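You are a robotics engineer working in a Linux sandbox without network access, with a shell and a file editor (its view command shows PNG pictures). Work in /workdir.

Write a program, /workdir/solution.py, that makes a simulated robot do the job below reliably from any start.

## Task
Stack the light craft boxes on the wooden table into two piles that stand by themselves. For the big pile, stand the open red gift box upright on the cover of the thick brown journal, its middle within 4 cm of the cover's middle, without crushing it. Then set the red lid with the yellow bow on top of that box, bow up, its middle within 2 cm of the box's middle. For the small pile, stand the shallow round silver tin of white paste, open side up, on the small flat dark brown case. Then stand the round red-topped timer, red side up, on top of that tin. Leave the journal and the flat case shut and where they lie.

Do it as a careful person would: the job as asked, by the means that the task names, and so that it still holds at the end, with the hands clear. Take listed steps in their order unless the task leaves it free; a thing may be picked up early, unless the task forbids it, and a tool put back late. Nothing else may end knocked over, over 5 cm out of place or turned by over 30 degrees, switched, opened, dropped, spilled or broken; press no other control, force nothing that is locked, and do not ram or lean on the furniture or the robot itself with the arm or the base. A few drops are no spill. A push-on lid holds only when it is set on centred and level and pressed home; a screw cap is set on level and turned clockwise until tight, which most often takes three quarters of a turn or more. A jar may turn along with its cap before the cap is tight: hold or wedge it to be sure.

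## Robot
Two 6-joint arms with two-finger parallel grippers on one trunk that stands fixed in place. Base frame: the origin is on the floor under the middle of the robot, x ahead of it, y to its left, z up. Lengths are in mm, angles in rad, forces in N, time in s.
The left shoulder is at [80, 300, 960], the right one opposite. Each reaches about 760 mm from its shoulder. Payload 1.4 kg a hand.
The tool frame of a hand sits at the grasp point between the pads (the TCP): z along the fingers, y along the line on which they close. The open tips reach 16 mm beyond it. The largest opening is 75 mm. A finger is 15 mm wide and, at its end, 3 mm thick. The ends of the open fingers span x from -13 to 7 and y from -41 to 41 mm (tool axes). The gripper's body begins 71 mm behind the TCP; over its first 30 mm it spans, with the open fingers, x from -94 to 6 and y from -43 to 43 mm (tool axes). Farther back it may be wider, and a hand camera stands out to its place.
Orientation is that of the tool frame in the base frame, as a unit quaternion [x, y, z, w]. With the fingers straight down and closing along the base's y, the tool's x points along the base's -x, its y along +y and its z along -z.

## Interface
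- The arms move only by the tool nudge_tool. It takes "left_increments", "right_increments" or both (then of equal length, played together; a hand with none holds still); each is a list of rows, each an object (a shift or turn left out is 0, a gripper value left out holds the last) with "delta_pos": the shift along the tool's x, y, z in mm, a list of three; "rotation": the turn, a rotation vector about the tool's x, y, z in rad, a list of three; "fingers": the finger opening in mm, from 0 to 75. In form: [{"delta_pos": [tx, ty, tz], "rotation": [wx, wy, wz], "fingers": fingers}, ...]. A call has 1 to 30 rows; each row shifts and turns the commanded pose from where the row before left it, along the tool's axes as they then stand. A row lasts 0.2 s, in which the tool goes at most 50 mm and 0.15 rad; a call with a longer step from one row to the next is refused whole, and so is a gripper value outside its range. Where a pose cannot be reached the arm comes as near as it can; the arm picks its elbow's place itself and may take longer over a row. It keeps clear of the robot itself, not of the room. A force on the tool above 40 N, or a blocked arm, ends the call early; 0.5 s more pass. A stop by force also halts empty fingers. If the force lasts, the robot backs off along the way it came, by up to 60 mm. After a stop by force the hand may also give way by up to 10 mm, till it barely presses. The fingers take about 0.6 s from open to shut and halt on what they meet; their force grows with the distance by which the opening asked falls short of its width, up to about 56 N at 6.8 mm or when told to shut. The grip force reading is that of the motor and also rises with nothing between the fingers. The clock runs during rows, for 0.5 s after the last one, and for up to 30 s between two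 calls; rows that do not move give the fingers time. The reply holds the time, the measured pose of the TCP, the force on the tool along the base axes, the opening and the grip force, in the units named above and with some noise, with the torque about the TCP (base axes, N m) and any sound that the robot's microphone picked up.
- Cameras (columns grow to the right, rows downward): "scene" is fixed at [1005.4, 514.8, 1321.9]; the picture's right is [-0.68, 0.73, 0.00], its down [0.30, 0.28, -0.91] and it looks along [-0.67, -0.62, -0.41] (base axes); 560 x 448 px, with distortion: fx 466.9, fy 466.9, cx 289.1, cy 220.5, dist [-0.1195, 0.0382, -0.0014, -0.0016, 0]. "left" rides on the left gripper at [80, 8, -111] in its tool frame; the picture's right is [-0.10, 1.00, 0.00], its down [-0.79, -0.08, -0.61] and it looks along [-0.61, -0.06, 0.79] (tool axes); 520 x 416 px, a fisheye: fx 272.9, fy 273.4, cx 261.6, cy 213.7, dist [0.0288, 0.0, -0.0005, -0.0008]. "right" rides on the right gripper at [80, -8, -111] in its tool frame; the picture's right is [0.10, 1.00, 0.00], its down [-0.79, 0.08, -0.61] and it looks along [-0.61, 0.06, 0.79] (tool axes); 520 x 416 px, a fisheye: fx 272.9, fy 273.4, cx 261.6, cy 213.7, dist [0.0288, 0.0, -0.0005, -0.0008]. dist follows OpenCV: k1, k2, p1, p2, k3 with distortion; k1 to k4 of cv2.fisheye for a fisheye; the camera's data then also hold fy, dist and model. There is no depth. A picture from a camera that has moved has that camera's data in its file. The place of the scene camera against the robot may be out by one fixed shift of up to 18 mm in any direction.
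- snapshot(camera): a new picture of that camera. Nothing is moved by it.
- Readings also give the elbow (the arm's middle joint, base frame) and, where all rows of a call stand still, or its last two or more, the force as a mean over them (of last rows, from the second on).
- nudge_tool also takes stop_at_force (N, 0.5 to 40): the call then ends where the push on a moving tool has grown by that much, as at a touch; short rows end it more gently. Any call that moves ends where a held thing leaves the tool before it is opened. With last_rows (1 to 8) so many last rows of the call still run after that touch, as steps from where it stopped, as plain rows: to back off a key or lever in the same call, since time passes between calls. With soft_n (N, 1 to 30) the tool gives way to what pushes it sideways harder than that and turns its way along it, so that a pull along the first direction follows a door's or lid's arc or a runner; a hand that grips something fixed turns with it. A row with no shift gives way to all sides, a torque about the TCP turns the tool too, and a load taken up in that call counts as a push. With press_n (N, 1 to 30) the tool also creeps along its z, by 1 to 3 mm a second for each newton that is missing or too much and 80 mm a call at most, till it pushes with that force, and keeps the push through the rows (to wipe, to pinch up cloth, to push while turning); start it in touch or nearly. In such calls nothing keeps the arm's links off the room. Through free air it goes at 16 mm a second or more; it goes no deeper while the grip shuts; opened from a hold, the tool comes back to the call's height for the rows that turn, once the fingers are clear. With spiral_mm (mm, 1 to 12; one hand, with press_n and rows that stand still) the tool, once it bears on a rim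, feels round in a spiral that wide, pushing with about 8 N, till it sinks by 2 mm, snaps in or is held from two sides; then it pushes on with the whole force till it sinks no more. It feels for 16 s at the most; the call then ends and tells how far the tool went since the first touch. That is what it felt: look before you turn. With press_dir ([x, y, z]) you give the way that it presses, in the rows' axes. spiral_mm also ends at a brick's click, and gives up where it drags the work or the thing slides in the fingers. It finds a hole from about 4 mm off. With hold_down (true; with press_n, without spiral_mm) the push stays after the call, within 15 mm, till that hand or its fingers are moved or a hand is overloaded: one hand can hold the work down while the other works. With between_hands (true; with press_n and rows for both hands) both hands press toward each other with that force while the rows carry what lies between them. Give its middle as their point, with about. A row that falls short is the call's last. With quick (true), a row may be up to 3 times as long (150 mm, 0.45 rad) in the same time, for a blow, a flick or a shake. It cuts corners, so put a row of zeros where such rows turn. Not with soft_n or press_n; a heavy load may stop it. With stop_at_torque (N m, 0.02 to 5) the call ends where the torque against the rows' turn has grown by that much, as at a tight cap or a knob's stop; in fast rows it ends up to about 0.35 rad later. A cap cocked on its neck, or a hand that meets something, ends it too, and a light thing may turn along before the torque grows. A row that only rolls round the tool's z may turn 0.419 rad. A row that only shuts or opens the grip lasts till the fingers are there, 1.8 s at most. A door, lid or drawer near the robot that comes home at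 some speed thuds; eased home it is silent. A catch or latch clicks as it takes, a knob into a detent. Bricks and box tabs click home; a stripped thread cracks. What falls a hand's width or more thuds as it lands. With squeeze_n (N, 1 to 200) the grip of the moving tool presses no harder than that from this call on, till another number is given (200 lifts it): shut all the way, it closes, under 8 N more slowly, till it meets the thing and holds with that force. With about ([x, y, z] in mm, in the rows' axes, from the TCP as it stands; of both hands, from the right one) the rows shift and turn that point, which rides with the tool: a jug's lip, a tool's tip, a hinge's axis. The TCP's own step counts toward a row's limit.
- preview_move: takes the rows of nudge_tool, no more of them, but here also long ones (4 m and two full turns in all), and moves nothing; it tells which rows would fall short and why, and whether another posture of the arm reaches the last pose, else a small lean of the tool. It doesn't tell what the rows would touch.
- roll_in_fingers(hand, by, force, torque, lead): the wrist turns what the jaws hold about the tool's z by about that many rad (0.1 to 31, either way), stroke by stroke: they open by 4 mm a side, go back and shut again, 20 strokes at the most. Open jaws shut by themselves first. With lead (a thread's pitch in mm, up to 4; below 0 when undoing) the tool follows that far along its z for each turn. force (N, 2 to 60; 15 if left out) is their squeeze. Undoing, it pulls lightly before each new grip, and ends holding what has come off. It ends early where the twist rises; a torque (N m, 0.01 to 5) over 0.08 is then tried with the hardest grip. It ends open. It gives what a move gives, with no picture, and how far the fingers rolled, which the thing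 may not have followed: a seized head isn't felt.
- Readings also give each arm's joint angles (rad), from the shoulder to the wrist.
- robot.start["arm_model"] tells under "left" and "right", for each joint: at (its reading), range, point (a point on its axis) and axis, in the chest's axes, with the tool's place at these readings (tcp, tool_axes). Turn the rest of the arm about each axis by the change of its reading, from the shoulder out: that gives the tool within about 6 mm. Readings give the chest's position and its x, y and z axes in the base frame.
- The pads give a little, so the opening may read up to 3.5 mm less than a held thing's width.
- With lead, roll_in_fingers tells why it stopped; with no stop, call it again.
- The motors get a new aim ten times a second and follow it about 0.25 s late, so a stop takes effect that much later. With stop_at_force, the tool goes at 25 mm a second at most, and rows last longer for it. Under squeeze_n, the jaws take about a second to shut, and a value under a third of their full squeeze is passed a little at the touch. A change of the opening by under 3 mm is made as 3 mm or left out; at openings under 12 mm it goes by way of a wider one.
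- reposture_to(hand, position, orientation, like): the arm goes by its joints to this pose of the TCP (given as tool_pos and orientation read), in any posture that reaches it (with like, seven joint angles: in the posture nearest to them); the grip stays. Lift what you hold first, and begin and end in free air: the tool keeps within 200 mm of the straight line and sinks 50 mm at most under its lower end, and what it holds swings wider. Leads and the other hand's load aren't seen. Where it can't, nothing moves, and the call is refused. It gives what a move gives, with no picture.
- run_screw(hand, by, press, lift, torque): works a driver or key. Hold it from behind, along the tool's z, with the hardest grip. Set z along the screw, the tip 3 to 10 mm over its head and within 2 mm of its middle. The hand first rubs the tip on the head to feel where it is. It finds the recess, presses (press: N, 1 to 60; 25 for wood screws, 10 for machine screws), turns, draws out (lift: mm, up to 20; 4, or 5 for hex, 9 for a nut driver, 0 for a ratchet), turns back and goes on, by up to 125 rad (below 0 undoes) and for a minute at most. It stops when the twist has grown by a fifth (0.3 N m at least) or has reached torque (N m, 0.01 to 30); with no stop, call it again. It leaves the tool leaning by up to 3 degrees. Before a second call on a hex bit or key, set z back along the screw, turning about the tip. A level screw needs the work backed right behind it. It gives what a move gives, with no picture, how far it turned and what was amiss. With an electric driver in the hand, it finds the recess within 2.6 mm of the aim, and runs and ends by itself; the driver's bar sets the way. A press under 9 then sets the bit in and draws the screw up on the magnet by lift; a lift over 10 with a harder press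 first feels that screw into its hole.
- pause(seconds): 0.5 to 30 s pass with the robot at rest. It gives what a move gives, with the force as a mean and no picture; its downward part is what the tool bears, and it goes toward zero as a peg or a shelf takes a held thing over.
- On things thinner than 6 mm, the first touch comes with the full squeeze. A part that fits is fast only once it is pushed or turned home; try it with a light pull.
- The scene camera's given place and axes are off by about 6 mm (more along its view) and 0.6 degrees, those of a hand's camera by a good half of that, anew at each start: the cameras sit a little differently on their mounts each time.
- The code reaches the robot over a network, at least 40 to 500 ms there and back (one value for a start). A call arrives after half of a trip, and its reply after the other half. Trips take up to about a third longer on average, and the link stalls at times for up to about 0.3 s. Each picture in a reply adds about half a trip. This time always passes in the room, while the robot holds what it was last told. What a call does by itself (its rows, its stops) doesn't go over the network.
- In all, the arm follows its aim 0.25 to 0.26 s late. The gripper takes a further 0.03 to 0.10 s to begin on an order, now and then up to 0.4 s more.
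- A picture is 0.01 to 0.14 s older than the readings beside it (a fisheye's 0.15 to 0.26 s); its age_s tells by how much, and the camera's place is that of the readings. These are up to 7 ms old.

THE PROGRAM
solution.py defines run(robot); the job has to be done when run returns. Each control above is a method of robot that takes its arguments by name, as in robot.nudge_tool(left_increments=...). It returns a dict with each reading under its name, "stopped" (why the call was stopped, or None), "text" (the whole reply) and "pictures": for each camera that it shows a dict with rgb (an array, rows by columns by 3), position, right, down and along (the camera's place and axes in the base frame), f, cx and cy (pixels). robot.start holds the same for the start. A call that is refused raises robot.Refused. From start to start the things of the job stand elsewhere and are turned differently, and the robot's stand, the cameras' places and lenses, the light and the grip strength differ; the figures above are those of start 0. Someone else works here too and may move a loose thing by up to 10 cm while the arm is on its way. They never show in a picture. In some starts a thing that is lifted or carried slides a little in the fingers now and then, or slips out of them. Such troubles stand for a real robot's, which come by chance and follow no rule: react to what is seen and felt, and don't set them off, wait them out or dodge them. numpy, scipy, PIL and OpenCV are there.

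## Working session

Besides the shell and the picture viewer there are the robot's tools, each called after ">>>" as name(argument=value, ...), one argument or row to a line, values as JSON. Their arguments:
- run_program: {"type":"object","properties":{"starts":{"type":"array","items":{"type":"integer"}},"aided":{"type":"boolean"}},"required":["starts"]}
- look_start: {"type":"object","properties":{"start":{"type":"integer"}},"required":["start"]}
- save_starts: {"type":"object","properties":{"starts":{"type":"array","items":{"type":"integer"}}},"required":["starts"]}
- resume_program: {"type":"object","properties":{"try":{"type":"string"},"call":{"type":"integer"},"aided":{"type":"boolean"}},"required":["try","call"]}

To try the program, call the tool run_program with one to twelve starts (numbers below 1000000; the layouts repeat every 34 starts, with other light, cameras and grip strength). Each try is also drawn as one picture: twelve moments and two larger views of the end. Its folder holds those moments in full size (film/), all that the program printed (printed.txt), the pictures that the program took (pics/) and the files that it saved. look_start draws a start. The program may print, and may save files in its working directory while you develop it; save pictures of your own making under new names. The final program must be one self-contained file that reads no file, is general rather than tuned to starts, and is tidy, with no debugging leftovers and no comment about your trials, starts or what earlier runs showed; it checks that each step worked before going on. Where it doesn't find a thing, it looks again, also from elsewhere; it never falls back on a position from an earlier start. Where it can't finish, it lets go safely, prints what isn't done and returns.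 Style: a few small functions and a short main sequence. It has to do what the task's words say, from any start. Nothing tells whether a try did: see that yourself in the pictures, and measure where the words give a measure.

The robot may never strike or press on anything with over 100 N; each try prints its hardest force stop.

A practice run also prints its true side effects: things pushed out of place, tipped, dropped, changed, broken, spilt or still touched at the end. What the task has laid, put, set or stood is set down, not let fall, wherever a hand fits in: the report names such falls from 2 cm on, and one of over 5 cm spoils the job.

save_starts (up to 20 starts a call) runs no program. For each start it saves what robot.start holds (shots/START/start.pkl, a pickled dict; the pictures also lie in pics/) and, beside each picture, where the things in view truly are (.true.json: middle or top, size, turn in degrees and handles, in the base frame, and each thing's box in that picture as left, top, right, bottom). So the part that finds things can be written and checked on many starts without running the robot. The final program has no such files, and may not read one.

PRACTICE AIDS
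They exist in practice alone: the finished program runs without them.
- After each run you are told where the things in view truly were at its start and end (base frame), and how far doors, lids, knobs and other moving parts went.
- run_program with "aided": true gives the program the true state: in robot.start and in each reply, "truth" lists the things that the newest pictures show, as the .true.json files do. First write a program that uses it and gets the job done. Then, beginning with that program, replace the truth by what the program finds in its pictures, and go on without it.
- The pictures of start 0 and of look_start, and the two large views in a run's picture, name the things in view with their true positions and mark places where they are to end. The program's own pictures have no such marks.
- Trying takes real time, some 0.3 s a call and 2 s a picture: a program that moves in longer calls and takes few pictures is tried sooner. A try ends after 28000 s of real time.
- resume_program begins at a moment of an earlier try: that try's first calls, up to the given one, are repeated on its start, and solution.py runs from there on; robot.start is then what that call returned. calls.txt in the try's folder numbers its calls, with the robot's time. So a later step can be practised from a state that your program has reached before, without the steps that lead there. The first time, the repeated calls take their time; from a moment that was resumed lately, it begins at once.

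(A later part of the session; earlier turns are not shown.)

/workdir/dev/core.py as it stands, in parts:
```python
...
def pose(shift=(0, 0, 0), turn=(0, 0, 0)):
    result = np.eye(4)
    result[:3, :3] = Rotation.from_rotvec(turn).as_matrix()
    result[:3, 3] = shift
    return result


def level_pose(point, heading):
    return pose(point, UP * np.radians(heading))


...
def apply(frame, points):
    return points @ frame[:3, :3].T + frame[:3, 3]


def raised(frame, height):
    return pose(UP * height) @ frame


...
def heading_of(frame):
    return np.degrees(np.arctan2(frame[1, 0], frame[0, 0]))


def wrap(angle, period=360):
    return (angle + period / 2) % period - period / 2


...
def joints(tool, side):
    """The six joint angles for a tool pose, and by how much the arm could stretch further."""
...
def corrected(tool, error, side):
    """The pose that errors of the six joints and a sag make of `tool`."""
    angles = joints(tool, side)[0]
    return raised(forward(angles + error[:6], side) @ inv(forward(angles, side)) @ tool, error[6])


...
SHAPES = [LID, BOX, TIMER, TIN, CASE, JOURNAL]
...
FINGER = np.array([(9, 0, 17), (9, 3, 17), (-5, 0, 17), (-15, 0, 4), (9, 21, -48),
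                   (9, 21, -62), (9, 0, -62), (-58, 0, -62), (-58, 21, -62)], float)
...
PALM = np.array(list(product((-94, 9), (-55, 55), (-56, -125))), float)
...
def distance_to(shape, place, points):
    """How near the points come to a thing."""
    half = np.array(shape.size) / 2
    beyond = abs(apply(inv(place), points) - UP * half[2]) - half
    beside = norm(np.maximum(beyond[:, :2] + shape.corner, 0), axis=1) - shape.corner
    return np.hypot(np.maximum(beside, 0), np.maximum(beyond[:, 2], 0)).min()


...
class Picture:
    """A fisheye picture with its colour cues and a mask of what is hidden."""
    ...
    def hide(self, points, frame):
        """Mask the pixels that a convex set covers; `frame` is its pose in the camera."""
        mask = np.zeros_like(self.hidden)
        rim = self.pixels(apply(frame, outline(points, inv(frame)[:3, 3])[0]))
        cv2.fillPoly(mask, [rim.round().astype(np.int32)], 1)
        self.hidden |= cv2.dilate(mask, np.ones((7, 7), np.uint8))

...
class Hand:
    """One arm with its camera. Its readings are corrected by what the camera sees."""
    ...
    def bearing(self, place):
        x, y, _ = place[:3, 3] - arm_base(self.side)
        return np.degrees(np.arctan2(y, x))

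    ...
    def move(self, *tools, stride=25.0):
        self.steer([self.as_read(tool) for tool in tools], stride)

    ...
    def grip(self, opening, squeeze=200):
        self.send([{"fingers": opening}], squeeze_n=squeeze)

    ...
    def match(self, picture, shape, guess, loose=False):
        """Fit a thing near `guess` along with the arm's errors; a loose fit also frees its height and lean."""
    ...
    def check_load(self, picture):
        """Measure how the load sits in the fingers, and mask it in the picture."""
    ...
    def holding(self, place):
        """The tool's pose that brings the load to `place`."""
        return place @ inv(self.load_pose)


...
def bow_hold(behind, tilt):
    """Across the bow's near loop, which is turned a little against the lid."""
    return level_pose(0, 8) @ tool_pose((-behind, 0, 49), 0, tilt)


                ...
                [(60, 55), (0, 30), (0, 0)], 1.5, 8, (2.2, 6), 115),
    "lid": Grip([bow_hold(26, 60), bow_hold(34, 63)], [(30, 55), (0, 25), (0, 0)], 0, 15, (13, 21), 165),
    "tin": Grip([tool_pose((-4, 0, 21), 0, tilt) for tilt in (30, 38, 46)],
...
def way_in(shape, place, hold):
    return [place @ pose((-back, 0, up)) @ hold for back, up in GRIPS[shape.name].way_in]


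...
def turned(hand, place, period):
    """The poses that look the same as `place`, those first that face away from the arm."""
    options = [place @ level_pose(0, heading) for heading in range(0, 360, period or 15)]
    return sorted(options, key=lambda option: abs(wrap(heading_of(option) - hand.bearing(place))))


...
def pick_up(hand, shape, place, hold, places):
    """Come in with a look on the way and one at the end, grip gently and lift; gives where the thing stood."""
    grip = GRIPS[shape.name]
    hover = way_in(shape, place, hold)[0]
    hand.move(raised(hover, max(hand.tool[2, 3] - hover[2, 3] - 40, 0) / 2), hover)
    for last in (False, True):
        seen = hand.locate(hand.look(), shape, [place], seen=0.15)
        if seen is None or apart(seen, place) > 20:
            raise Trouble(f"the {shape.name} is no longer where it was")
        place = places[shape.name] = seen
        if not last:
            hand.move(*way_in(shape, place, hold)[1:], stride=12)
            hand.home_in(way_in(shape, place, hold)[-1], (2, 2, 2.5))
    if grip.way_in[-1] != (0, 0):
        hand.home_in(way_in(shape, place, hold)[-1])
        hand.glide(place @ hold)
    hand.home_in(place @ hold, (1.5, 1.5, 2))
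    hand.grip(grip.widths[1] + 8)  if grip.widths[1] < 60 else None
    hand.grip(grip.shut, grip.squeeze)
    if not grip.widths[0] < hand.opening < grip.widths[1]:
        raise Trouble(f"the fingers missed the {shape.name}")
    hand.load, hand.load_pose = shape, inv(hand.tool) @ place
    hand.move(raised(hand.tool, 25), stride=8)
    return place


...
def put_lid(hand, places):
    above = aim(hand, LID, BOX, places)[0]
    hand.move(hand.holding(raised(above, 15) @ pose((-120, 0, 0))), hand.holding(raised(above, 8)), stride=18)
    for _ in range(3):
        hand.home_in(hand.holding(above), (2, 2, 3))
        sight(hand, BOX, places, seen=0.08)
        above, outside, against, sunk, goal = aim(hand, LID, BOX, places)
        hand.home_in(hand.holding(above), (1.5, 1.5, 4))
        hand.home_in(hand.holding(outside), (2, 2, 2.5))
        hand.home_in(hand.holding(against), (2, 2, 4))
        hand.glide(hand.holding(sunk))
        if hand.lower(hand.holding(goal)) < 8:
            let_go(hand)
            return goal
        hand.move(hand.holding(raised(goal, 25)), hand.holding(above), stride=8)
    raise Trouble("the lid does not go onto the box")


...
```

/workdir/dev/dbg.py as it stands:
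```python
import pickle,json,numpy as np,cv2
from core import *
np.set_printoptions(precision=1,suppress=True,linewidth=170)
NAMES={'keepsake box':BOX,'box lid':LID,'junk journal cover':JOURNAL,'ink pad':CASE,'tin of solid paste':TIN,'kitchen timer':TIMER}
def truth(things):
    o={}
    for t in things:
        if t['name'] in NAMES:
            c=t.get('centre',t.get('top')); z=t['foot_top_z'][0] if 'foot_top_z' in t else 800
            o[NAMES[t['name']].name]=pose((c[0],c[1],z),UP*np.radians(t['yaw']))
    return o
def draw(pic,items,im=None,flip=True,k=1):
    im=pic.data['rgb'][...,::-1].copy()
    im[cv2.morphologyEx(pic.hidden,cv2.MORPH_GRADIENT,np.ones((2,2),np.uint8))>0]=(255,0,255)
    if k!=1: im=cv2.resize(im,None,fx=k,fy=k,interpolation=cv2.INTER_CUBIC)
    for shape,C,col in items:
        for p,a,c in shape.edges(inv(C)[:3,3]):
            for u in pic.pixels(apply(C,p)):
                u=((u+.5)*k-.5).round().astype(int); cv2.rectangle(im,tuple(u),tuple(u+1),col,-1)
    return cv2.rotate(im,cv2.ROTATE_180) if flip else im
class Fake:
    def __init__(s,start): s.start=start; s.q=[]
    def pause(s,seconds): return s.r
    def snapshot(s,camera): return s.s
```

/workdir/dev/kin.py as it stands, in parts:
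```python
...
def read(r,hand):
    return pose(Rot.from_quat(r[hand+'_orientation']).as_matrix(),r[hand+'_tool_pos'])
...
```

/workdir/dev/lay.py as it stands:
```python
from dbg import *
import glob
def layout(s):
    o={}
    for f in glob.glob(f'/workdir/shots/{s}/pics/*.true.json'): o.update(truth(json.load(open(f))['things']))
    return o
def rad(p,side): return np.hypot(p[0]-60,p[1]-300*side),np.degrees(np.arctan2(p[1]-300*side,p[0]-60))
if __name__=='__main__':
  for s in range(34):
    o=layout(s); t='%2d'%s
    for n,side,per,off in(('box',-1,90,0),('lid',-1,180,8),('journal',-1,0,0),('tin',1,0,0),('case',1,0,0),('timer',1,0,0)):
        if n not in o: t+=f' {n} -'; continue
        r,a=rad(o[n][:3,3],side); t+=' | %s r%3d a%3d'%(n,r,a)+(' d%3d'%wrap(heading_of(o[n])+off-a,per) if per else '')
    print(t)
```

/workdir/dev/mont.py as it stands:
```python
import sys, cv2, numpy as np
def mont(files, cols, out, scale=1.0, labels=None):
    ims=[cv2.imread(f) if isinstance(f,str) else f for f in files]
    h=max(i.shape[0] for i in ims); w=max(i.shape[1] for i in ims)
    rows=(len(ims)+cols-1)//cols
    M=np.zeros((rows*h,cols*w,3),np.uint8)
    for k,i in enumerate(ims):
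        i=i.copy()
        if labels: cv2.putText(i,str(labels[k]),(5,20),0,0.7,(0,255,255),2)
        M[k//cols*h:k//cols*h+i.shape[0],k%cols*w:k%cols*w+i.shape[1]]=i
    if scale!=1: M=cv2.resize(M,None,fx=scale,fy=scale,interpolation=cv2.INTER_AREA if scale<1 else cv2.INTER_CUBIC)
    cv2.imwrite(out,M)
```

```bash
            raise Trouble(f"the hand cannot bring the {shape.name} to the {base.name}")
        return turn_lid(hand, places)
    hold, place = chosen
    place = pick_up(hand, shape, place, hold, places)
    lifted = raised(place @ hold, max(TABLE + GRIPS[shape.name].lift - place[2, 3], 40))
    try:
        hand.move(lifted, stride=18)
        if shape is BOX:
            places["box"] = put_box(hand, places)
        elif shape is LID:
            places["lid"] = put_lid(hand, places)
        else:
            places[shape.name] = put_round(hand, shape, base, places)
    except Trouble:
        if hand.load and hand.opening > GRIPS[shape.name].widths[0]:
            hand.move(raised(hand.tool, 25), lifted, hand.holding(raised(place, 20)), stride=15)
            set_down(hand, place)
        raise


# ---------------------------------------------------------------- the job

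def stands_on(shape, base, places):
    if shape.name not in places or base.name not in places:
        return False
    place, under = places[shape.name], places[base.name]
    near = {"box": 36, "lid": 12, "tin": 16, "timer": 9}[shape.name]
    return apart(place, under) < near and abs((place - under)[2, 3] - base.top) < 7 and place[2, 2] > 0.993


def stack(hand, shape, base, places):
    """Put a thing on its base, and try again till a look shows it there."""
    for attempt in range(7):
        try:
            if base.name not in places or attempt == 0:
                find(hand, base, places)
            find(hand, shape, places, (TABLE, places[base.name][2, 3] + base.top))
            if stands_on(shape, base, places):
                return True
            if attempt < 6:
                carry(hand, shape, base, places)
        except Trouble as trouble:
            print(f"Trying again: {trouble}.")
            let_go(hand)
    return False


def run(robot):
    right, left = Hand(robot, "right"), Hand(robot, "left")
    places = {}
    for hand in (right, left):
        hand.move(raised(hand.tool, max(970 - hand.tool[2, 3], 0)), overview(hand))
        note_things(hand, hand.look(), places)
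    for hand, pile in [(right, (JOURNAL, BOX, LID)), (left, (CASE, TIN, TIMER))]:
        for base, shape in zip(pile, pile[1:]):
            if not stack(hand, shape, base, places):
                print(f"Not done: the {shape.name} is not on the {base.name}.")
                break
        hand.move(overview(hand))
E
cat > wrap.py <<'E'
"""dev wrapper: logs around core"""
import core,pickle,traceback,time,cv2,numpy as np
from core import *
from dbg import draw,truth
np.set_printoptions(precision=1,suppress=True,linewidth=170)
F=None; LOOKS=[]; STATE={'items':[],'pic':None,'n':0,'tag':''}
def log(*a): print(*a,file=F,flush=True)
def flush():
    if STATE['pic'] is not None: cv2.imwrite('v%02d_%s.jpg'%(STATE['n'],STATE['tag']),draw(STATE['pic'],STATE['items']),[1,88])
def rpy(T): return np.degrees(Rotation.from_matrix(T[:3,:3]).as_euler('xyz'))
class Spy:
    def __init__(s,r): s.r=r; s.start=r.start; s.Refused=r.Refused; s.calls=0; s.truth=None
    def __getattr__(s,k):
        def f(**kw):
            s.calls+=1; o=getattr(s.r,k)(**kw)
            if k=='snapshot': s.truth=o.get('truth')
            if k=='nudge_tool':
                m=[l for l in o['text'].split('\n') if not l.startswith(('t:','left_','right_','chest')) and 'joints allow' not in l]
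                if m or o['stopped']: log('   !!',s.calls,o['stopped'],' '.join(m)[:300])
            return o
        return f
import inspect
def hook(cls,name,fn):
    old=getattr(cls,name); setattr(cls,name,lambda *a,**k: fn(old,*a,**k))
def look(old,H):
    flush(); p=old(H); STATE.update(items=[],pic=p,n=STATE['n']+1,tag=inspect.stack()[2].function)
    tr=H.robot.truth
    LOOKS.append(dict(n=STATE['n'],tag=STATE['tag'],hand=H.name,reply={k:v for k,v in H.reply.items() if k!='text'},data=p.data,error=H.error.copy(),doubt=H.doubt.copy(),mount=H.mount,load=H.load and H.load.name,load_pose=H.load_pose,truth=tr,fits=[]))
    log('look',STATE['n'],STATE['tag'],H.name,'call',H.robot.calls,'t%.0f'%H.reply['t'],H.tool[:3,3],'w',H.opening)
    if tr: log('     T',' | '.join('%s %s y%d t%s z%d'%(t['name'][-5:],[int(x) for x in t['centre'][:2]],t['yaw'],t['tilt'],t['foot_top_z'][0]) for t in tr if t['name'] in ({'right':('keepsake box','box lid'),'left':('tin of solid paste','kitchen timer')}[H.name])))
    return p
RES=[]
def match(old,H,pic,shape,guess,loose=False):
    o=old(H,pic,shape,guess,loose); RES.append((o,guess,o[1].values[6:]@inv(H.doubt)@o[1].values[6:])); return o
def locate(old,H,pic,shape,guesses,loose=False,**k):
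    RES.clear(); e=H.error.copy(); guesses=list(guesses); o=old(H,pic,shape,guesses,loose,**k)
    RES.sort(key=lambda r:-r[0][1].match*r[0][1].seen**.3)
    LOOKS[-1]['fits'].append((shape.name,guesses,loose,o))
    txt=' '.join('%.2f/%.2f/%.0f'%(r[0][1].match,r[0][1].seen,r[2]) for r in RES[:3])
    if o is not None:
        STATE['items'].append((shape,inv(H.tool@H.mount)@o,(0,255,0)))
        log('  ',shape.name,'loose'*loose,o[:3,3],rpy(o),'d',(o-guesses[0])[:2,3] if len(guesses)==1 else 'S',txt,'err',np.r_[np.degrees(H.error[1:6]),H.error[6]])
    else:
        (T,r),g,_=RES[0]
        if len(guesses)==1: STATE['items'].append((shape,inv(corrected(H.reading,e+r.values[6:],H.side)@H.mount)@T,(0,0,255)))
        log('  ',shape.name,'loose'*loose,'NONE',len(guesses),T[:3,3],txt)
    return o
LAST={}
def fit_(old,*a,**k): LAST['r']=old(*a,**k); return LAST['r']
def check_load(old,H,pic):
    try: return old(H,pic)
    finally:
        r=LAST['r']; log('   load',H.load.name,r.values[:3],np.degrees(r.values[3:]),'%.2f/%.2f'%(r.match,r.seen),'at',(H.tool@H.load_pose)[:3,3],rpy(H.tool@H.load_pose)); STATE['items'].append((H.load,inv(H.mount)@H.load_pose,(0,255,255)))
def home_in(old,H,tool,*a):
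    c=H.robot.calls
    try: old(H,tool,*a)
    finally: log('   home',H.robot.calls-c,'miss',(H.tool-tool)[:3,3],'turn %.1f'%np.degrees(norm(turn_between(H.tool,tool))),'lead',(H.command-H.reading)[:3,3],'slack %.0f'%joints(H.command,H.side)[1])
def lower(old,H,tool):
    c=H.robot.calls; o=old(H,tool); log('   lower',H.robot.calls-c,'miss',(H.tool-tool)[:3,3],'lead',(H.command-H.reading)[:3,3],'call',H.robot.calls); return o
def grip(old,H,*a):
    old(H,*a)
    if len(a)>1: log('   grip',a,H.opening,H.reply[H.name+'_grasp_force'],'call',H.robot.calls)
def pick_up(old,H,shape,place,hold,places):
    log('PICK',shape.name,'tilt %.0f'%(180-np.degrees(np.arccos(hold[2,2]))),'heading %.0f'%heading_of(place),'bearing %.0f'%H.bearing(place)); return old(H,shape,place,hold,places)
hook(Hand,'look',look);hook(Hand,'match',match);hook(Hand,'locate',locate);hook(core,'fit',fit_);hook(Hand,'check_load',check_load)
hook(Hand,'home_in',home_in);hook(Hand,'lower',lower);hook(Hand,'grip',grip);hook(core,'pick_up',pick_up)
core.print=lambda *a: (print(*a),log('PRINT',*a))
def run(robot):
    global F; F=open('log.txt','w')
    try: core.run(Spy(robot))
    except Exception: traceback.print_exc(file=F); print(traceback.format_exc()[-500:])
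    finally: flush(); F.flush(); pickle.dump(LOOKS,open('looks.pkl','wb'))
E
python - <<'E'
s=open('dbg.py').read()
s=s.replace("edges_of(shape,inv(C)[:3,3])","shape.edges(inv(C)[:3,3])")
open('dbg.py','w').write(s)
s=open('sh.py').read().replace('v*.png','v*.jpg'); open('sh.py','w').write(s)
s=open('lay.py').read().replace('yaw_of','heading_of'); open('lay.py','w').write(s)
E
sed -i 's/exp5/wrap/' ../solution.py
cat > t3.py <<'E'
from lay import *
import core,time
d=pickle.load(open('../shots/0/start.pkl','rb')); F=Fake(d); R,L=Hand(F,'right'),Hand(F,'left')
T=tool_pose((500,-100,900),40,50); print(abs(forward(joints(T,-1)[0],-1)-T).max(), R.reaches(overview(R)),L.reaches(overview(L)),R.mount[:3,3])
for s in range(34):
    P=layout(s); t='%2d'%s
    glass=[x['centre'] for f in glob.glob(f'/workdir/shots/{s}/pics/*.true.json') for x in json.load(open(f))['things'] if x['name']=='filling cup']
    for H,sh,b in((R,BOX,JOURNAL),(R,LID,BOX),(L,TIN,CASE),(L,TIMER,TIN)):
        c=plan(H,sh,b,P)
        if c is None:
            t+=f' | {sh.name} NONE'; hold=GRIPS[sh.name].holds[-1]
            if sh is LID:
                ok=[tl for tl in(25,35,45) if plan_pick(H,LID,bow_hold(0,tl),P) is not None]; P['lid']=P['lid']@level_pose(0,90); t+=f'{ok}{plan(H,sh,b,P) is not None}'
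        else: hold,pl=c; t+=' | %s t%2.0f h%4.0f'%(sh.name,180-np.degrees(np.arccos(hold[2,2])),wrap(heading_of(pl)-H.bearing(pl)))
        spot=plan_put(H,sh,b,hold,P)
        if spot is None: t+=' NOPUT'; break
        P[sh.name]=way_down(sh,spot)[-1]; t+='>%3.0f'%wrap(heading_of(spot)-H.bearing(spot))
        if sh is BOX:
            J=P['journal']; t+=' back%2.0f'%apart(spot,J)+' st'+str(int(H.reaches(level_pose(J[:3,3],H.bearing(J))@tool_pose((-230,-70,225),-22,48))))
            if glass: t+=' gl%s'%apply(inv(spot),np.array(glass[0]))[:2].round()
    print(t)
E
python t3.py
```

```text
1.1368683772161603e-13 True True [  84.    -6.9 -108.4]
 0 | box t50 h  37> -8 back 0 st1 | lid t60 h  59> -8 | tin t30 h  -1> -5 | timer t30 h  -6> -5
 1 | box t64 h   7> -8 back 0 st1 | lid t60 h -63> -8 | tin t30 h  -5> -4 | timer t30 h   5> -4
 2 | box t55 h -22> -8 back 0 st1 | lid t60 h -22> -8 | tin t30 h  -4>  3 | timer t30 h   2>  3
 3 | box t55 h  43> -8 back 0 st1 gl[ -26. -247.] | lid t60 h -37> -8 | tin t30 h  -3> -5 | timer t30 h  -5> -5
 4 | box t64 h  11> -8 back 0 st1 | lid t60 h  34> -8 | tin t30 h   1>  2 | timer t30 h   7>  2
 5 | box t55 h  30> -8 back 0 st1 | lid t60 h -29> -8 | tin t30 h   6>  2 | timer t38 h  -6>  2
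 6 | box t55 h -38> -8 back 0 st1 | lid t60 h -27> -8 | tin t30 h   7>  3 | timer t30 h  -7>  3
 7 | box t50 h  15> -8 back 0 st1 gl[   9. -209.] | lid t60 h  52> -8 | tin t30 h  -7> 13 | timer t30 h   6> -2
 8 | box t60 h  30> -8 back 0 st1 | lid t60 h -14> -8 | tin t30 h   6> -5 | timer t30 h   1> -5
 9 | box t60 h   1> -8 back 0 st1 | lid t60 h -24> -8 | tin t30 h  -2>  1 | timer t30 h   1>  1
10 | box t50 h  -9> -8 back 0 st1 gl[ -39. -214.] | lid t60 h  48> -8 | tin t30 h   5>  7 | timer t30 h   4>  7
11 | box t50 h  17> -8 back 0 st1 | lid t60 h -29> -8 | tin t30 h  -7> -5 | timer t30 h  -5> -5
12 | box t55 h -12> -8 back 0 st1 gl[ -25. -255.] | lid t60 h  44> -8 | tin t30 h   3>  4 | timer t30 h  -2>  4
13 | box t60 h  -3> -8 back 0 st1 | lid NONE[35, 45]True> -8 | tin t30 h  -6>  3 | timer t38 h  -1>  3
14 | box t55 h -42> -8 back 0 st1 | lid t60 h  13> -8 | tin t30 h  -7>  3 | timer t30 h   1>  3
15 | box t60 h  -2> -8 back 0 st1 | lid t60 h  61> -8 | tin t30 h  -6>  6 | timer t30 h  -0>  6
16 | box t64 h  25> -8 back 0 st1 | lid t60 h -58> -8 | tin t30 h   4>  3 | timer t30 h   5>  3
17 | box t50 h -19> -8 back 0 st1 | lid t60 h -27> -8 | tin t30 h  -0>  6 | timer t30 h  -4>  6
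18 | box t68 h  10> -8 back 0 st1 | lid t63 h -23> -8 | tin t30 h  -1>  1 | timer t30 h   7>  1
19 | box t50 h  -7> -8 back 0 st1 gl[ -34. -182.] | lid t60 h  49> -8 | tin t30 h   2> -2 | timer t30 h  -4> -2
20 | box t50 h  11> -8 back 0 st1 | lid t60 h -25> -8 | tin t30 h   1>  7 | timer t30 h  -7>  7
21 | box t55 h  -4> -8 back 0 st1 | lid t60 h -30> -8 | tin t30 h  -3> -3 | timer t30 h  -5> -3
22 | box t50 h   5> -8 back 0 st1 | lid t60 h  56> -8 | tin t30 h  -1>-19 | timer t30 h -19> -4
23 | box t68 h  20> -8 back 0 st1 | lid t60 h -35> -8 | tin t30 h  15>  3 | timer t30 h  -2>  3
24 | box t72 h  -5> -8 back 9 st1 gl[ -84. -215.] | lid NONE[]True> -8 | tin t30 h   3> -4 | timer t30 h   7> -4
25 | box t72 h  -7> -8 back 0 st1 gl[ -83. -242.] | lid t63 h  56> -8 | tin t30 h  -5>  6 | timer t30 h  -7>  6
26 | box t55 h -12> -8 back 0 st1 | lid t60 h  63> -8 | tin t30 h  36> -4 | timer t30 h  -3> -4
27 | box t72 h  -2> -8 back27 st1 | lid t63 h  38> -8 | tin t30 h   7>  5 | timer t30 h   7>  5
28 | box t68 h -10> -8 back 0 st1 gl[ -74. -213.] | lid t60 h  25> -8 | tin t30 h   4>  6 | timer t30 h   2>  6
29 | box t55 h -20> -8 back 0 st1 | lid NONE[]True> -8 | tin t30 h  -5> -1 | timer t30 h   4> -1
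30 | box t64 h  13> -8 back 0 st1 | lid t60 h  -9> -8 | tin t30 h  -4>  1 | timer t30 h   4>  1
31 | box t55 h -29> -8 back 0 st1 | lid NONE[]True> -8 | tin t30 h   5>  7 | timer t30 h   4>  7
32 | box t64 h  44> -8 back 0 st1 | lid t60 h  47> -8 | tin t30 h  19>  7 | timer t30 h   7>  7
33 | box t60 h  -3> -8 back 0 st1 | lid t60 h  18> -8 | tin t30 h   2> -1 | timer t30 h   2> -1
```

```bash
cd /workdir/dev; cat > t4.py <<'E'
from lay import *
np.set_printoptions(precision=2)
d=pickle.load(open('../shots/0/start.pkl','rb')); F=Fake(d); R,L=Hand(F,'right'),Hand(F,'left')
for s in (13,24,29,31):
    P=layout(s); del P['box']
    for pl in turned(R,P['lid'],180):
      for tl in(0,15,30,45,60):
        h=bow_hold(0 if tl<60 else 26,tl); o=''
        for T in(way_in(LID,pl,h)[0],pl@h,raised(pl@h,60)):
            q,sl=joints(T,-1); o+=' %s %4.0f'%(q[3:],sl)
        pts=np.vstack([apply(T,HAND_POINTS) for T in way_in(LID,pl,h)])
        print(s,'%4.0f'%wrap(heading_of(pl)+8-R.bearing(pl)),tl,o,'room %.0f'%min(distance_to(x,P[x.name],pts) for x in(TIN,CASE,TIMER,JOURNAL)))
E
python t4.py
```

```text
13   76 0  [ 1.15  0.   -1.3 ]   94 [ 0.99  0.   -1.23]  102 [ 1.2   0.   -1.23]   80 room 79
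13   76 15  [ 1.1   0.26 -1.4 ]  103 [ 0.91  0.25 -1.33]  117 [ 1.12  0.25 -1.33]   93 room 82
13   76 30  [ 1.09  0.52 -1.51]  109 [ 0.86  0.52 -1.43]  127 [ 1.07  0.52 -1.43]  103 room 81
13   76 45  [ 1.13  0.78 -1.65]  110 [ 0.85  0.79 -1.54]  132 [ 1.06  0.79 -1.54]  110 room 80
13   76 60  [ 1.38  1.01 -1.98]   94 [ 1.06  1.03 -1.84]  117 [ 1.26  1.03 -1.84]  101 room 101
13 -104 0  [ 1.16 -0.    1.77]   92 [ 0.94 -0.    1.7 ]  122 [ 1.16 -0.    1.7 ]   98 room 84
13 -104 15  [ 1.3  -0.25  1.89]   75 [ 1.05 -0.25  1.82]  108 [ 1.27 -0.25  1.82]   84 room 86
13 -104 30  [ 1.49 -0.48  2.03]   54 [ 1.21 -0.49  1.96]   89 [ 1.42 -0.49  1.96]   67 room 71
13 -104 45  [ 1.75 -0.67  2.22]   31 [ 1.44 -0.7   2.15]   66 [ 1.65 -0.7   2.15]   48 room 34
13 -104 60  [ 2.33 -0.79  2.51]   -8 [ 1.89 -0.83  2.46]   23 [ 2.1  -0.83  2.46]   12 room 0
24  -74 0  [ 1.36 -0.    1.27]   32 [ 1.18 -0.    1.2 ]   45 [ 1.41 -0.    1.2 ]   25 room 98
24  -74 15  [ 1.26 -0.26  1.35]   44 [ 1.05 -0.25  1.29]   62 [ 1.27 -0.25  1.29]   41 room 98
24  -74 30  [ 1.2  -0.52  1.44]   54 [ 0.96 -0.51  1.36]   76 [ 1.17 -0.51  1.36]   54 room 76
24  -74 45  [ 1.18 -0.79  1.54]   60 [ 0.91 -0.78  1.45]   85 [ 1.11 -0.78  1.45]   65 room 42
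24  -74 60  [ 1.37 -1.04  1.8 ]   52 [ 1.03 -1.05  1.67]   79 [ 1.22 -1.05  1.67]   64 room 24
24  106 0  [ 1.29  0.   -1.82]   47 [ 1.09  0.   -1.75]   68 [ 1.3   0.   -1.75]   47 room 88
24  106 15  [ 1.49  0.25 -1.92]   27 [ 1.24  0.25 -1.86]   51 [ 1.46  0.25 -1.86]   31 room 97
24  106 30  [ 1.8   0.47 -2.06]    4 [ 1.45  0.49 -1.99]   31 [ 1.7   0.49 -1.99]   11 room 97
24  106 45  [ 2.08  0.67 -2.23]  -20 [ 1.79  0.69 -2.17]    6 [ 2.06  0.69 -2.17]  -10 room 97
24  106 60  [ 2.31  0.79 -2.52]  -60 [ 2.19  0.83 -2.46]  -37 [ 2.29  0.83 -2.46]  -47 room 80
29   77 0  [ 1.24  0.   -1.31]   63 [ 1.08  0.   -1.25]   70 [ 1.3   0.   -1.25]   49 room 74
29   77 15  [ 1.18  0.26 -1.4 ]   72 [ 0.99  0.25 -1.34]   85 [ 1.2   0.25 -1.34]   62 room 77
29   77 30  [ 1.16  0.52 -1.5 ]   78 [ 0.94  0.52 -1.43]   95 [ 1.15  0.52 -1.43]   73 room 76
29   77 45  [ 1.18  0.78 -1.63]   80 [ 0.92  0.78 -1.53]  100 [ 1.13  0.78 -1.53]   80 room 75
29   77 60  [ 1.42  1.02 -1.93]   66 [ 1.12  1.04 -1.8 ]   87 [ 1.31  1.04 -1.8 ]   72 room 97
29 -103 0  [ 1.24 -0.    1.77]   62 [ 1.02 -0.    1.7 ]   89 [ 1.24 -0.    1.7 ]   68 room 79
29 -103 15  [ 1.39 -0.25  1.87]   44 [ 1.14 -0.25  1.81]   76 [ 1.35 -0.25  1.81]   54 room 82
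29 -103 30  [ 1.61 -0.48  2.01]   24 [ 1.31 -0.49  1.94]   58 [ 1.52 -0.49  1.94]   37 room 71
29 -103 45  [ 1.98 -0.68  2.19]    2 [ 1.55 -0.71  2.12]   35 [ 1.78 -0.71  2.12]   18 room 34
29 -103 60  [ 2.3  -0.81  2.48]  -36 [ 2.17 -0.85  2.43]   -6 [ 2.29 -0.85  2.43]  -17 room 0
31   79 0  [ 1.43  0.   -1.35]   20 [ 1.27  0.   -1.29]   26 [ 1.54  0.   -1.29]    7 room 79
31   79 15  [ 1.36  0.26 -1.44]   27 [ 1.17  0.26 -1.38]   38 [ 1.41  0.26 -1.38]   18 room 78
31   79 30  [ 1.34  0.52 -1.53]   31 [ 1.12  0.52 -1.46]   46 [ 1.34  0.52 -1.46]   26 room 76
31   79 45  [ 1.37  0.78 -1.65]   32 [ 1.11  0.79 -1.56]   49 [ 1.32  0.79 -1.56]   32 room 73
31   79 60  [ 1.65  1.02 -1.93]   17 [ 1.32  1.03 -1.81]   37 [ 1.53  1.03 -1.81]   23 room 62
31 -101 0  [ 1.44 -0.    1.73]   17 [ 1.19 -0.    1.67]   42 [ 1.42 -0.    1.67]   22 room 77
31 -101 15  [ 1.68 -0.25  1.83]    2 [ 1.31 -0.26  1.77]   31 [ 1.57 -0.26  1.77]   11 room 79
31 -101 30  [ 1.87 -0.49  1.95]  -15 [ 1.5  -0.5   1.89]   15 [ 1.86 -0.5   1.89]   -3 room 72
31 -101 45  [ 2.   -0.71  2.12]  -36 [ 1.87 -0.72  2.06]   -5 [ 1.98 -0.72  2.06]  -21 room 35
31 -101 60  [ 2.24 -0.86  2.41]  -72 [ 2.11 -0.88  2.36]  -44 [ 2.22 -0.88  2.36]  -54 room 0
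```

```bash
cd /workdir/dev; python - <<'E'
s=open('core.py').read()
s=s.replace("0, 15, (13, 21), 165)","0, 15, (13, 21), 60)")
s=s.replace('''    hand.move(hand.holding(raised(above, 15) @ pose((-120, 0, 0))), hand.holding(raised(above, 8)), stride=18)
''','''    lid = hand.tool @ hand.load_pose
    risen = level_pose((*lid[:2, 3], above[2, 3] + 15), hand.bearing(lid))
    hand.move(hand.holding(risen), hand.holding(raised(above, 8)), stride=18)
''')
s=s.replace("    hand.grip(grip.widths[1] + 8)  if grip.widths[1] < 60 else None\n","    if grip.widths[1] < 60:\n        hand.grip(grip.widths[1] + 8)\n")
open('core.py','w').write(s)
E
python t3.py | grep -E "NO|^24|^29|^31|^13"
```

```text
13 | box t60 h  -3> -8 back 0 st1 | lid t60 h  68> -8 | tin t30 h  -6>  3 | timer t38 h  -1>  3
24 | box t72 h  -5> -8 back 9 st1 gl[ -84. -215.] | lid t63 h -82> -8 | tin t30 h   3> -4 | timer t30 h   7> -4
29 | box t55 h -20> -8 back 0 st1 | lid t60 h  69> -8 | tin t30 h  -5> -1 | timer t30 h   4> -1
31 | box t55 h -29> -8 back 0 st1 | lid NONE[25, 35, 45]True> -8 | tin t30 h   5>  7 | timer t30 h   4>  7
```

>>> run_program(
  starts=[0],
  aided=true,
)

```text
start 0: the program ran to its end; ended at 208 s after 149 calls; force stops 0; side effects: none; picture: runs/013_start0/film.png
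truly, at the start (base frame, mm): keepsake box middle [468.0, -333.0, 848.0], turned 32.0 degrees; junk journal cover top [665.0, -157.0, 837.0], turned 178.0 degrees; box lid middle [432.0, -123.0, 826.0], turned -96.0 degrees; tin of solid paste middle [428.0, 52.0, 812.0], turned -35.0 degrees; ink pad middle [565.0, 32.0, 807.0], turned 117.0 degrees; kitchen timer middle [469.0, 231.0, 817.0], turned -61.0 degrees; dial middle [469.0, 231.0, 848.0], turned to 0.0 degrees (shut 0.0, open 355.0); ink pad lid middle [565.0, 32.0, 814.0], turned to -0.0 degrees (shut 0.0, open 180.0); wooden clapper middle [498.0, 630.0, 821.0], turned -90.0 degrees
truly, at the end (base frame, mm): keepsake box middle [468.0, -333.0, 848.0], turned 32.0 degrees; junk journal cover top [665.0, -157.0, 837.0], turned 178.0 degrees; box lid middle [432.0, -123.0, 826.0], turned -96.0 degrees; tin of solid paste middle [566.0, 33.0, 828.0], turned -37.0 degrees; ink pad middle [566.0, 31.0, 807.0], turned 117.0 degrees; kitchen timer middle [566.0, 32.0, 853.0], turned -78.0 degrees; dial middle [566.0, 32.0, 884.0], turned to 0.0 degrees (shut 0.0, open 355.0); ink pad lid middle [566.0, 31.0, 814.0], turned to -0.0 degrees (shut 0.0, open 180.0); journal cover middle [665.0, -157.0, 836.0], turned to -0.0 degrees (shut 0.0, open 115.0)
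truly, parts that move: dial turns from 0 (shut) to 355 (open) degrees: 0 at the start, 0 to 0 on the way, 0 at the end; ink pad lid turns from 0 (shut) to 180 (open) degrees: -0 at the start, -0 to -0 on the way, -0 at the end; journal cover turns from 0 (shut) to 115 (open) degrees: -0 at the start, -0 to -0 on the way, -0 at the end; trigger turns from 0 (shut) to 17 (open) degrees: -0 at the start, -0 to -0 on the way, -0 at the end; filler flap turns from 0 (shut) to 125 (open) degrees: 0 at the start, 0 to 0 on the way, 0 at the end; spray button slides from 0 (shut) to 5 (open) mm: -0 at the start, -0 to -0 on the way, -0 at the end; steam dial turns from 0 (shut) to 120 (open) degrees: 0 at the start, 0 to 0 on the way, 0 at the end; heat dial turns from 0 (shut) to 270 (open) degrees: 0 at the start, 0 to 0 on the way, 0 at the end
Trying again: the box is no longer where it was.
Trying again: the box is no longer where it was.
Trying again: the box is no longer where it was.
Trying again: the box is no longer where it was.
Trying again: the box is no longer where it was.
Trying again: the box is no longer where it was.
Not done: the box is not on the journal.
```

```bash
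cd /workdir/runs; cat 013*/log.txt | cut -c1-190
```

```text
look 1 run right call 3 t5 [ 296.4 -215.3 1097.9] w 75.0
     T e box [468, -333] y32 t0 z800 | x lid [432, -123] y-96 t0 z800
   lid  [ 420.3 -114.5  800. ] [ 0.  -0.  87.8] d S 1.00/1.00/1 0.99/1.00/0 0.99/1.00/1 err [-0.4  0.4  0.9 -0.2 -0.7  0.2]
   box  [ 463.6 -321.6  800. ] [-0.  -0.  35.3] d S 0.98/1.00/1 0.34/1.00/0 0.33/1.00/3 err [-0.2  0.1  1.5  0.1 -0.6  1.6]
   timer  [432.2 245.  800. ] [-0.  0. -0.] d S 1.00/1.00/0 0.45/1.00/0 0.45/1.00/0 err [-0.4  0.2  1.5  0.1 -0.7  1.4]
   tin  [401.5  61.6 800. ] [ 0. -0.  0.] d S 0.96/1.00/0 0.57/1.00/0 0.48/1.00/0 err [-0.3  0.2  1.5  0.1 -0.7  1.5]
   case  [538.7  48.4 800. ] [  0.   -0.  120.4] d S 1.00/1.00/0 0.72/1.00/1 0.65/1.00/0 err [-0.3  0.2  1.5  0.1 -0.7  1.4]
   journal  [ 647.8 -134.   800. ] [  -0.    -0.  -178.9] d S 1.00/1.00/0 0.62/1.00/0 0.61/1.00/0 err [-0.4  0.3  1.3  0.1 -0.8  0.9]
look 2 run left call 6 t10 [ 298.3  214.8 1095.8] w 75.0
     T paste [428, 52] y-35 t0 z800 | timer [469, 231] y-61 t0 z800
look 3 find right call 9 t16 [ 569.1 -148.   943.1] w 75.0
     T e box [468, -333] y32 t0 z800 | x lid [432, -123] y-96 t0 z800
   journal  NONE 1 [ 662.8 -120.8  800. ] 0.62/1.00/1
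   journal  [ 663.8 -155.   800. ] [   0.     0.  -179.2] d S 1.00/1.00/1 0.62/1.00/1 0.62/1.00/1 err [ 0.5 -0.3  1.3  0.1 -0.5  1.3]
look 4 find right call 12 t21 [ 433.1 -312.2 1000.2] w 75.0
     T e box [468, -333] y32 t0 z800 | x lid [432, -123] y-96 t0 z800
   box  [ 463.  -331.7  800. ] [-0.  -0.  34.4] d [ -0.6 -10.1] 0.91/1.00/1 err [ 0.5 -0.1  1.3 -0.2 -0.3  0.8]
PICK box tilt 50 heading 34 bearing -4
look 5 pick_up right call 15 t25 [ 365.  -321.5  944.3] w 75.0
     T e box [468, -333] y32 t0 z800 | x lid [432, -123] y-96 t0 z800
   box  NONE 1 [ 464.5 -332.1  800. ] 0.70/0.98/3
PRINT Trying again: the box is no longer where it was.
look 6 find right call 21 t34 [ 430.1 -322.4 1004.6] w 75.0
     T e box [468, -333] y32 t0 z800 | x lid [432, -123] y-96 t0 z800
   box  [ 459.9 -331.6  800. ] [ 0.  -0.1 34.5] d [-3.2  0.1] 0.98/1.00/1 err [ 0.5 -0.   1.5 -0.5 -0.1  1.1]
PICK box tilt 50 heading 35 bearing -5
look 7 pick_up right call 24 t38 [ 361.7 -321.4  945.6] w 75.0
     T e box [468, -333] y32 t0 z800 | x lid [432, -123] y-96 t0 z800
   box  NONE 1 [ 464.1 -332.2  800. ] 0.69/1.00/2
PRINT Trying again: the box is no longer where it was.
look 8 find right call 30 t47 [ 427.4 -322.8 1004.4] w 75.0
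     T e box [468, -333] y32 t0 z800 | x lid [432, -123] y-96 t0 z800
   box  [ 459.3 -332.5  800. ] [ 0.  -0.1 34.4] d [-0.6 -0.9] 0.99/1.00/0 err [ 0.5 -0.   1.6 -0.7 -0.1  1.2]
PICK box tilt 50 heading 34 bearing -5
look 9 pick_up right call 33 t52 [ 361.9 -321.6  946.4] w 75.0
     T e box [468, -333] y32 t0 z800 | x lid [432, -123] y-96 t0 z800
   box  NONE 1 [ 463.8 -333.1  800. ] 0.69/1.00/2
PRINT Trying again: the box is no longer where it was.
look 10 find right call 39 t60 [ 426.9 -323.8 1003.7] w 75.0
     T e box [468, -333] y32 t0 z800 | x lid [432, -123] y-96 t0 z800
   box  [ 459.3 -332.9  800. ] [ 0.  -0.1 34.6] d [-0.  -0.4] 0.99/1.00/0 err [ 0.5 -0.   1.6 -0.8 -0.1  1.3]
PICK box tilt 50 heading 35 bearing -5
look 11 pick_up right call 42 t65 [ 361.2 -323.   945.8] w 75.0
     T e box [468, -333] y32 t0 z800 | x lid [432, -123] y-96 t0 z800
   box  NONE 1 [ 463.7 -333.4  800. ] 0.67/1.00/2
PRINT Trying again: the box is no longer where it was.
look 12 find right call 48 t74 [ 426.5 -324.  1003.5] w 75.0
     T e box [468, -333] y32 t0 z800 | x lid [432, -123] y-96 t0 z800
   box  [ 459.  -333.1  800. ] [ 0.  -0.1 34.5] d [-0.3 -0.2] 0.99/1.00/0 err [ 0.5 -0.   1.6 -0.8 -0.1  1.4]
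PICK box tilt 50 heading 34 bearing -5
look 13 pick_up right call 51 t79 [ 361.3 -322.9  944.5] w 75.0
     T e box [468, -333] y32 t0 z800 | x lid [432, -123] y-96 t0 z800
   box  NONE 1 [ 463.8 -333.3  800. ] 0.69/1.00/2
PRINT Trying again: the box is no longer where it was.
look 14 find right call 57 t88 [ 426.4 -323.6 1003.7] w 75.0
     T e box [468, -333] y32 t0 z800 | x lid [432, -123] y-96 t0 z800
   box  [ 459. -333.  800.] [ 0.  -0.1 34.5] d [-0.   0.1] 0.98/1.00/0 err [ 0.5  0.   1.7 -0.8 -0.1  1.6]
PICK box tilt 50 heading 35 bearing -5
look 15 pick_up right call 60 t93 [ 361.2 -322.6  944.6] w 75.0
     T e box [468, -333] y32 t0 z800 | x lid [432, -123] y-96 t0 z800
   box  NONE 1 [ 463.3 -333.1  800. ] 0.69/1.00/2
PRINT Trying again: the box is no longer where it was.
look 16 find right call 66 t101 [ 426.5 -323.7 1004. ] w 75.0
     T e box [468, -333] y32 t0 z800 | x lid [432, -123] y-96 t0 z800
   box  [ 459.3 -333.2  800. ] [ 0.  -0.1 34.4] d [ 0.3 -0.2] 0.99/1.00/0 err [ 0.4 -0.   1.6 -0.9 -0.2  1.5]
PRINT Not done: the box is not on the journal.
look 17 find left call 70 t108 [480.5  77.5 938. ] w 75.0
     T paste [428, 52] y-35 t0 z800 | timer [469, 231] y-61 t0 z800
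   case  [566.   33.5 800. ] [  0.   -0.  116.6] d [ 27.3 -14.9] 1.00/1.00/0 err [-0.9 -0.1 -0.3 -0.4 -0.3 -0.3]
look 18 find left call 73 t112 [371.9  78.8 949.7] w 75.0
     T paste [428, 52] y-35 t0 z800 | timer [469, 231] y-61 t0 z800
   tin  NONE 1 [390.6  58.1 800. ] 0.11/1.00/0
   tin  [430.4  57.  800. ] [-0.  0. -0.] d S 1.00/1.00/0 0.45/1.00/0 0.29/1.00/0 err [-0.9 -0.1 -0.4 -0.2 -0.3 -0.3]
PICK tin tilt 30 heading -30 bearing -33
look 19 pick_up left call 76 t115 [397.7  74.4 875.6] w 75.0
     T paste [428, 52] y-35 t0 z800 | timer [469, 231] y-61 t0 z800
   tin  [437.6  54.  800. ] [ -0.   0. -30.] d [ 7.2 -3. ] 0.98/1.00/1 err [-0.8 -0.2 -0.8 -0.1 -0.4  0.1]
   home 1 miss [ 0.4 -1.   0.5] turn 0.3 lead [-0.4  3.7 -3.7] slack 194
look 20 pick_up left call 80 t120 [404.2  72.4 821.5] w 75.0
     T paste [428, 52] y-35 t0 z800 | timer [469, 231] y-61 t0 z800
   tin  [440.4  52.1 800. ] [ -0.   0. -30.] d [ 2.8 -1.9] 0.76/1.00/0 err [-0.7 -0.2 -1.2 -0.1 -0.5 -0.7]
   home 3 miss [ 0.1  0.5 -0.7] turn 0.2 lead [-0.5 -0.5 -1.1] slack 189
   home 0 miss [-0.4 -1.2  0.5] turn 0.4 lead [-0.1  0.6 -1.7] slack 156
   grip (0, 14) 71.2 12.5 call 85
look 21 sight left call 90 t133 [559.1  36.6 885. ] w 71.2
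     T paste [551, 35] y-38 t1 z860 | timer [469, 231] y-61 t0 z800
   load tin [-0.5 -1.  -0.7] [ 0.  -0.4 -0. ] 0.78/0.67 at [562.1  34.7 864. ] [  0.1   0.2 -32.7]
   case  [576.5  31.5 800. ] [  0.   -0.  117.7] d [10.6 -2. ] 1.00/0.67/2 err [ 0.3 -0.7 -1.8 -0.1 -0.6  0.7]
look 22 put_round left call 93 t136 [568.5  34.2 849.9] w 71.2
     T paste [557, 34] y-38 t1 z829 | timer [469, 231] y-61 t0 z800
   load tin [-0.9 -0.5 -2.6] [-0.2 -4.2  0.1] 0.67/0.64 at [572.   31.7 831.9] [  0.3  -3.2 -32.4]
   home 3 miss [-0.8  0.4 -0.6] turn 0.2 lead [3.1 0.1 1.3] slack 8
   lower 7 miss [ 2.9 -0.8  3. ] lead [ -2.    1.4 -12.5] call 103
look 23 find left call 109 t154 [521.8  57.  952.1] w 75.0
     T paste [566, 33] y-37 t0 z816 | timer [469, 231] y-61 t0 z800
   tin  [575.2  32.3 815. ] [  0.    0.  -32.3] d [-1.3  0.8] 0.98/1.00/0 err [ 0.3 -0.7 -1.7 -0.  -0.6  0.7]
look 24 find left call 112 t157 [520.9  58.  952.2] w 75.0
     T paste [566, 33] y-37 t0 z816 | timer [469, 231] y-61 t0 z800
   tin  [575.9  32.7 815. ] [ -0.    0.  -32.3] d [0.6 0.3] 1.00/1.00/0 err [ 0.3 -0.7 -1.7  0.  -0.5  0.8]
look 25 find left call 115 t162 [397.3 245.5 975.5] w 75.0
     T paste [566, 33] y-37 t0 z816 | timer [469, 231] y-61 t0 z800
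   timer  NONE 1 [424.  249.4 800. ] 0.10/1.00/0
   timer  [478.6 233.  800. ] [0. 0. 0.] d S 1.00/1.00/0 0.76/0.58/0 0.41/1.00/0 err [ 0.5 -1.1 -1.6  0.  -0.5  1.8]
PICK timer tilt 30 heading -15 bearing -9
look 26 pick_up left call 118 t165 [442.4 242.6 894.9] w 75.0
     T paste [566, 33] y-37 t0 z816 | timer [469, 231] y-61 t0 z800
   timer  [484.1 231.3 800. ] [ -0.   0. -15.] d [ 5.5 -1.8] 0.96/1.00/0 err [ 0.5 -1.1 -1.8 -0.  -0.4  2.5]
   home 1 miss [ 0.7 -0.6  0.4] turn 0.3 lead [-1.9  0.3 -3.7] slack 216
look 27 pick_up left call 122 t170 [447.2 240.8 830.3] w 75.0
     T paste [566, 33] y-37 t0 z816 | timer [469, 231] y-61 t0 z800
   timer  [484.  231.1 800. ] [ -0.   0. -15.] d [-0.1 -0.2] 0.78/1.00/0 err [ 0.6 -1.2 -1.7 -0.  -0.4  2.5]
   home 0 miss [ 0.6 -0.3  0.2] turn 0.3 lead [-1.9  0.3 -3.7] slack 216
   home 1 miss [-0.3 -0.1 -0.4] turn 0.4 lead [ 0.1 -1.3 -1.2] slack 180
   grip (0, 14) 61.0 17.3 call 125
look 28 sight left call 130 t183 [568.5  39.7 910.8] w 61.0
     T paste [566, 33] y-37 t0 z816 | timer [561, 40] y-78 t2 z877
   load timer [ 0.6 -0.3  2.2] [-0.   5.2  0.1] 0.88/0.65 at [570.9  38.8 878.6] [  0.1   6.4 -31.7]
   tin  [578.6  29.4 815.1] [ -0.    0.  -32.3] d [ 2.7 -3.3] 0.83/0.62/0 err [ 0.7 -1.2 -1.7  0.  -0.3  2.7]
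look 29 put_round left call 133 t186 [567.4  37.8 871.6] w 61.0
     T paste [566, 33] y-37 t0 z816 | timer [559, 38] y-78 t1 z841
   load timer [-1.5 -0.2 -0.9] [0.1 0.2 0. ] 0.91/0.68 at [572.1  35.  841.2] [ -0.1   2.3 -32.1]
   home 3 miss [ 0.8 -0.4 -4.8] turn 0.4 lead [ 5.4 -6.9 18.7] slack 38
   lower 6 miss [ 2.2 -1.7  0.4] lead [ 3.6 -5.1  6.7] call 142
look 30 find left call 148 t204 [508.2  63.7 988.7] w 75.0
     T paste [566, 33] y-37 t0 z816 | timer [566, 32] y-78 t0 z836
   timer  [579.   30.5 836.1] [ -0.    0.  -32.3] d [0.4 1.2] 0.98/1.00/0 err [ 0.7 -1.2 -1.7  0.  -0.3  2.7]
```

```bash
cd /workdir/dev; cat > z.py <<'E'
# zoomed overlays of chosen looks:  z.py run n,n,n [k] [crop]
import sys,glob
from dbg import *
from mont import mont
SH={s.name:s for s in SHAPES}
def hand_of(L):
    H=Hand.__new__(Hand); H.name=L['hand']; H.side=1 if H.name=='left' else -1; H.reply=L['reply']; H.error=L['error'].copy(); H.doubt=L['doubt'].copy(); H.mount=L['mount']; H.load=SH.get(L['load']); H.load_pose=L['load_pose']; H.command=H.reading
    return H
def pic_of(L,H):
    p=Picture(L['data']); p.hide(PALM,inv(H.mount))
    for side in(1,-1): p.hide((FINGER+(0,H.opening/2,0))*(1,side,1),inv(H.mount))
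    return p
def looks(run): return pickle.load(open(sorted(glob.glob(f'/workdir/runs/{run}*'))[-1]+'/looks.pkl','rb'))
def redo(L,k=2,verbose=True):
    H=hand_of(L); p=pic_of(L,H); it=[]
    if H.load:
        try: H.check_load(p)
        except Trouble as t: print(t)
        it.append((H.load,inv(H.mount)@H.load_pose,(0,255,255)))
    for name,g,loose,o in L['fits'][:1]:
        T,r=H.match(p,SH[name],g[0] if o is None else o,loose); it.append((SH[name],inv(corrected(H.reading,H.error+r.values[6:],H.side)@H.mount)@T,(0,255,0)))
        if verbose: print(L['n'],name,'%.2f/%.2f'%(r.match,r.seen),T[:3,3])
    return draw(p,it,k=k)
if __name__=='__main__':
    A=looks(sys.argv[1]); k=int(sys.argv[3]) if len(sys.argv)>3 else 2
    c=[int(x) for x in sys.argv[4].split(',')] if len(sys.argv)>4 else (0,0,520,416)
    ns=[int(n) for n in sys.argv[2].split(',')]
    mont([redo(A[n-1],k)[c[1]*k:c[3]*k,c[0]*k:c[2]*k] for n in ns],int(sys.argv[5]) if len(sys.argv)>5 else 2,'m.png',labels=ns)
E
python z.py 013 5,20,22,27,28,29 2 130,110,450,416 3
```

```text
5 box 0.70/0.98 [ 464.5 -332.1  800. ]
20 tin 0.78/1.00 [440.6  52.  800. ]
27 timer 0.82/1.00 [484.2 231.  800. ]
28 tin 0.83/0.62 [578.6  29.3 815.1]
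```

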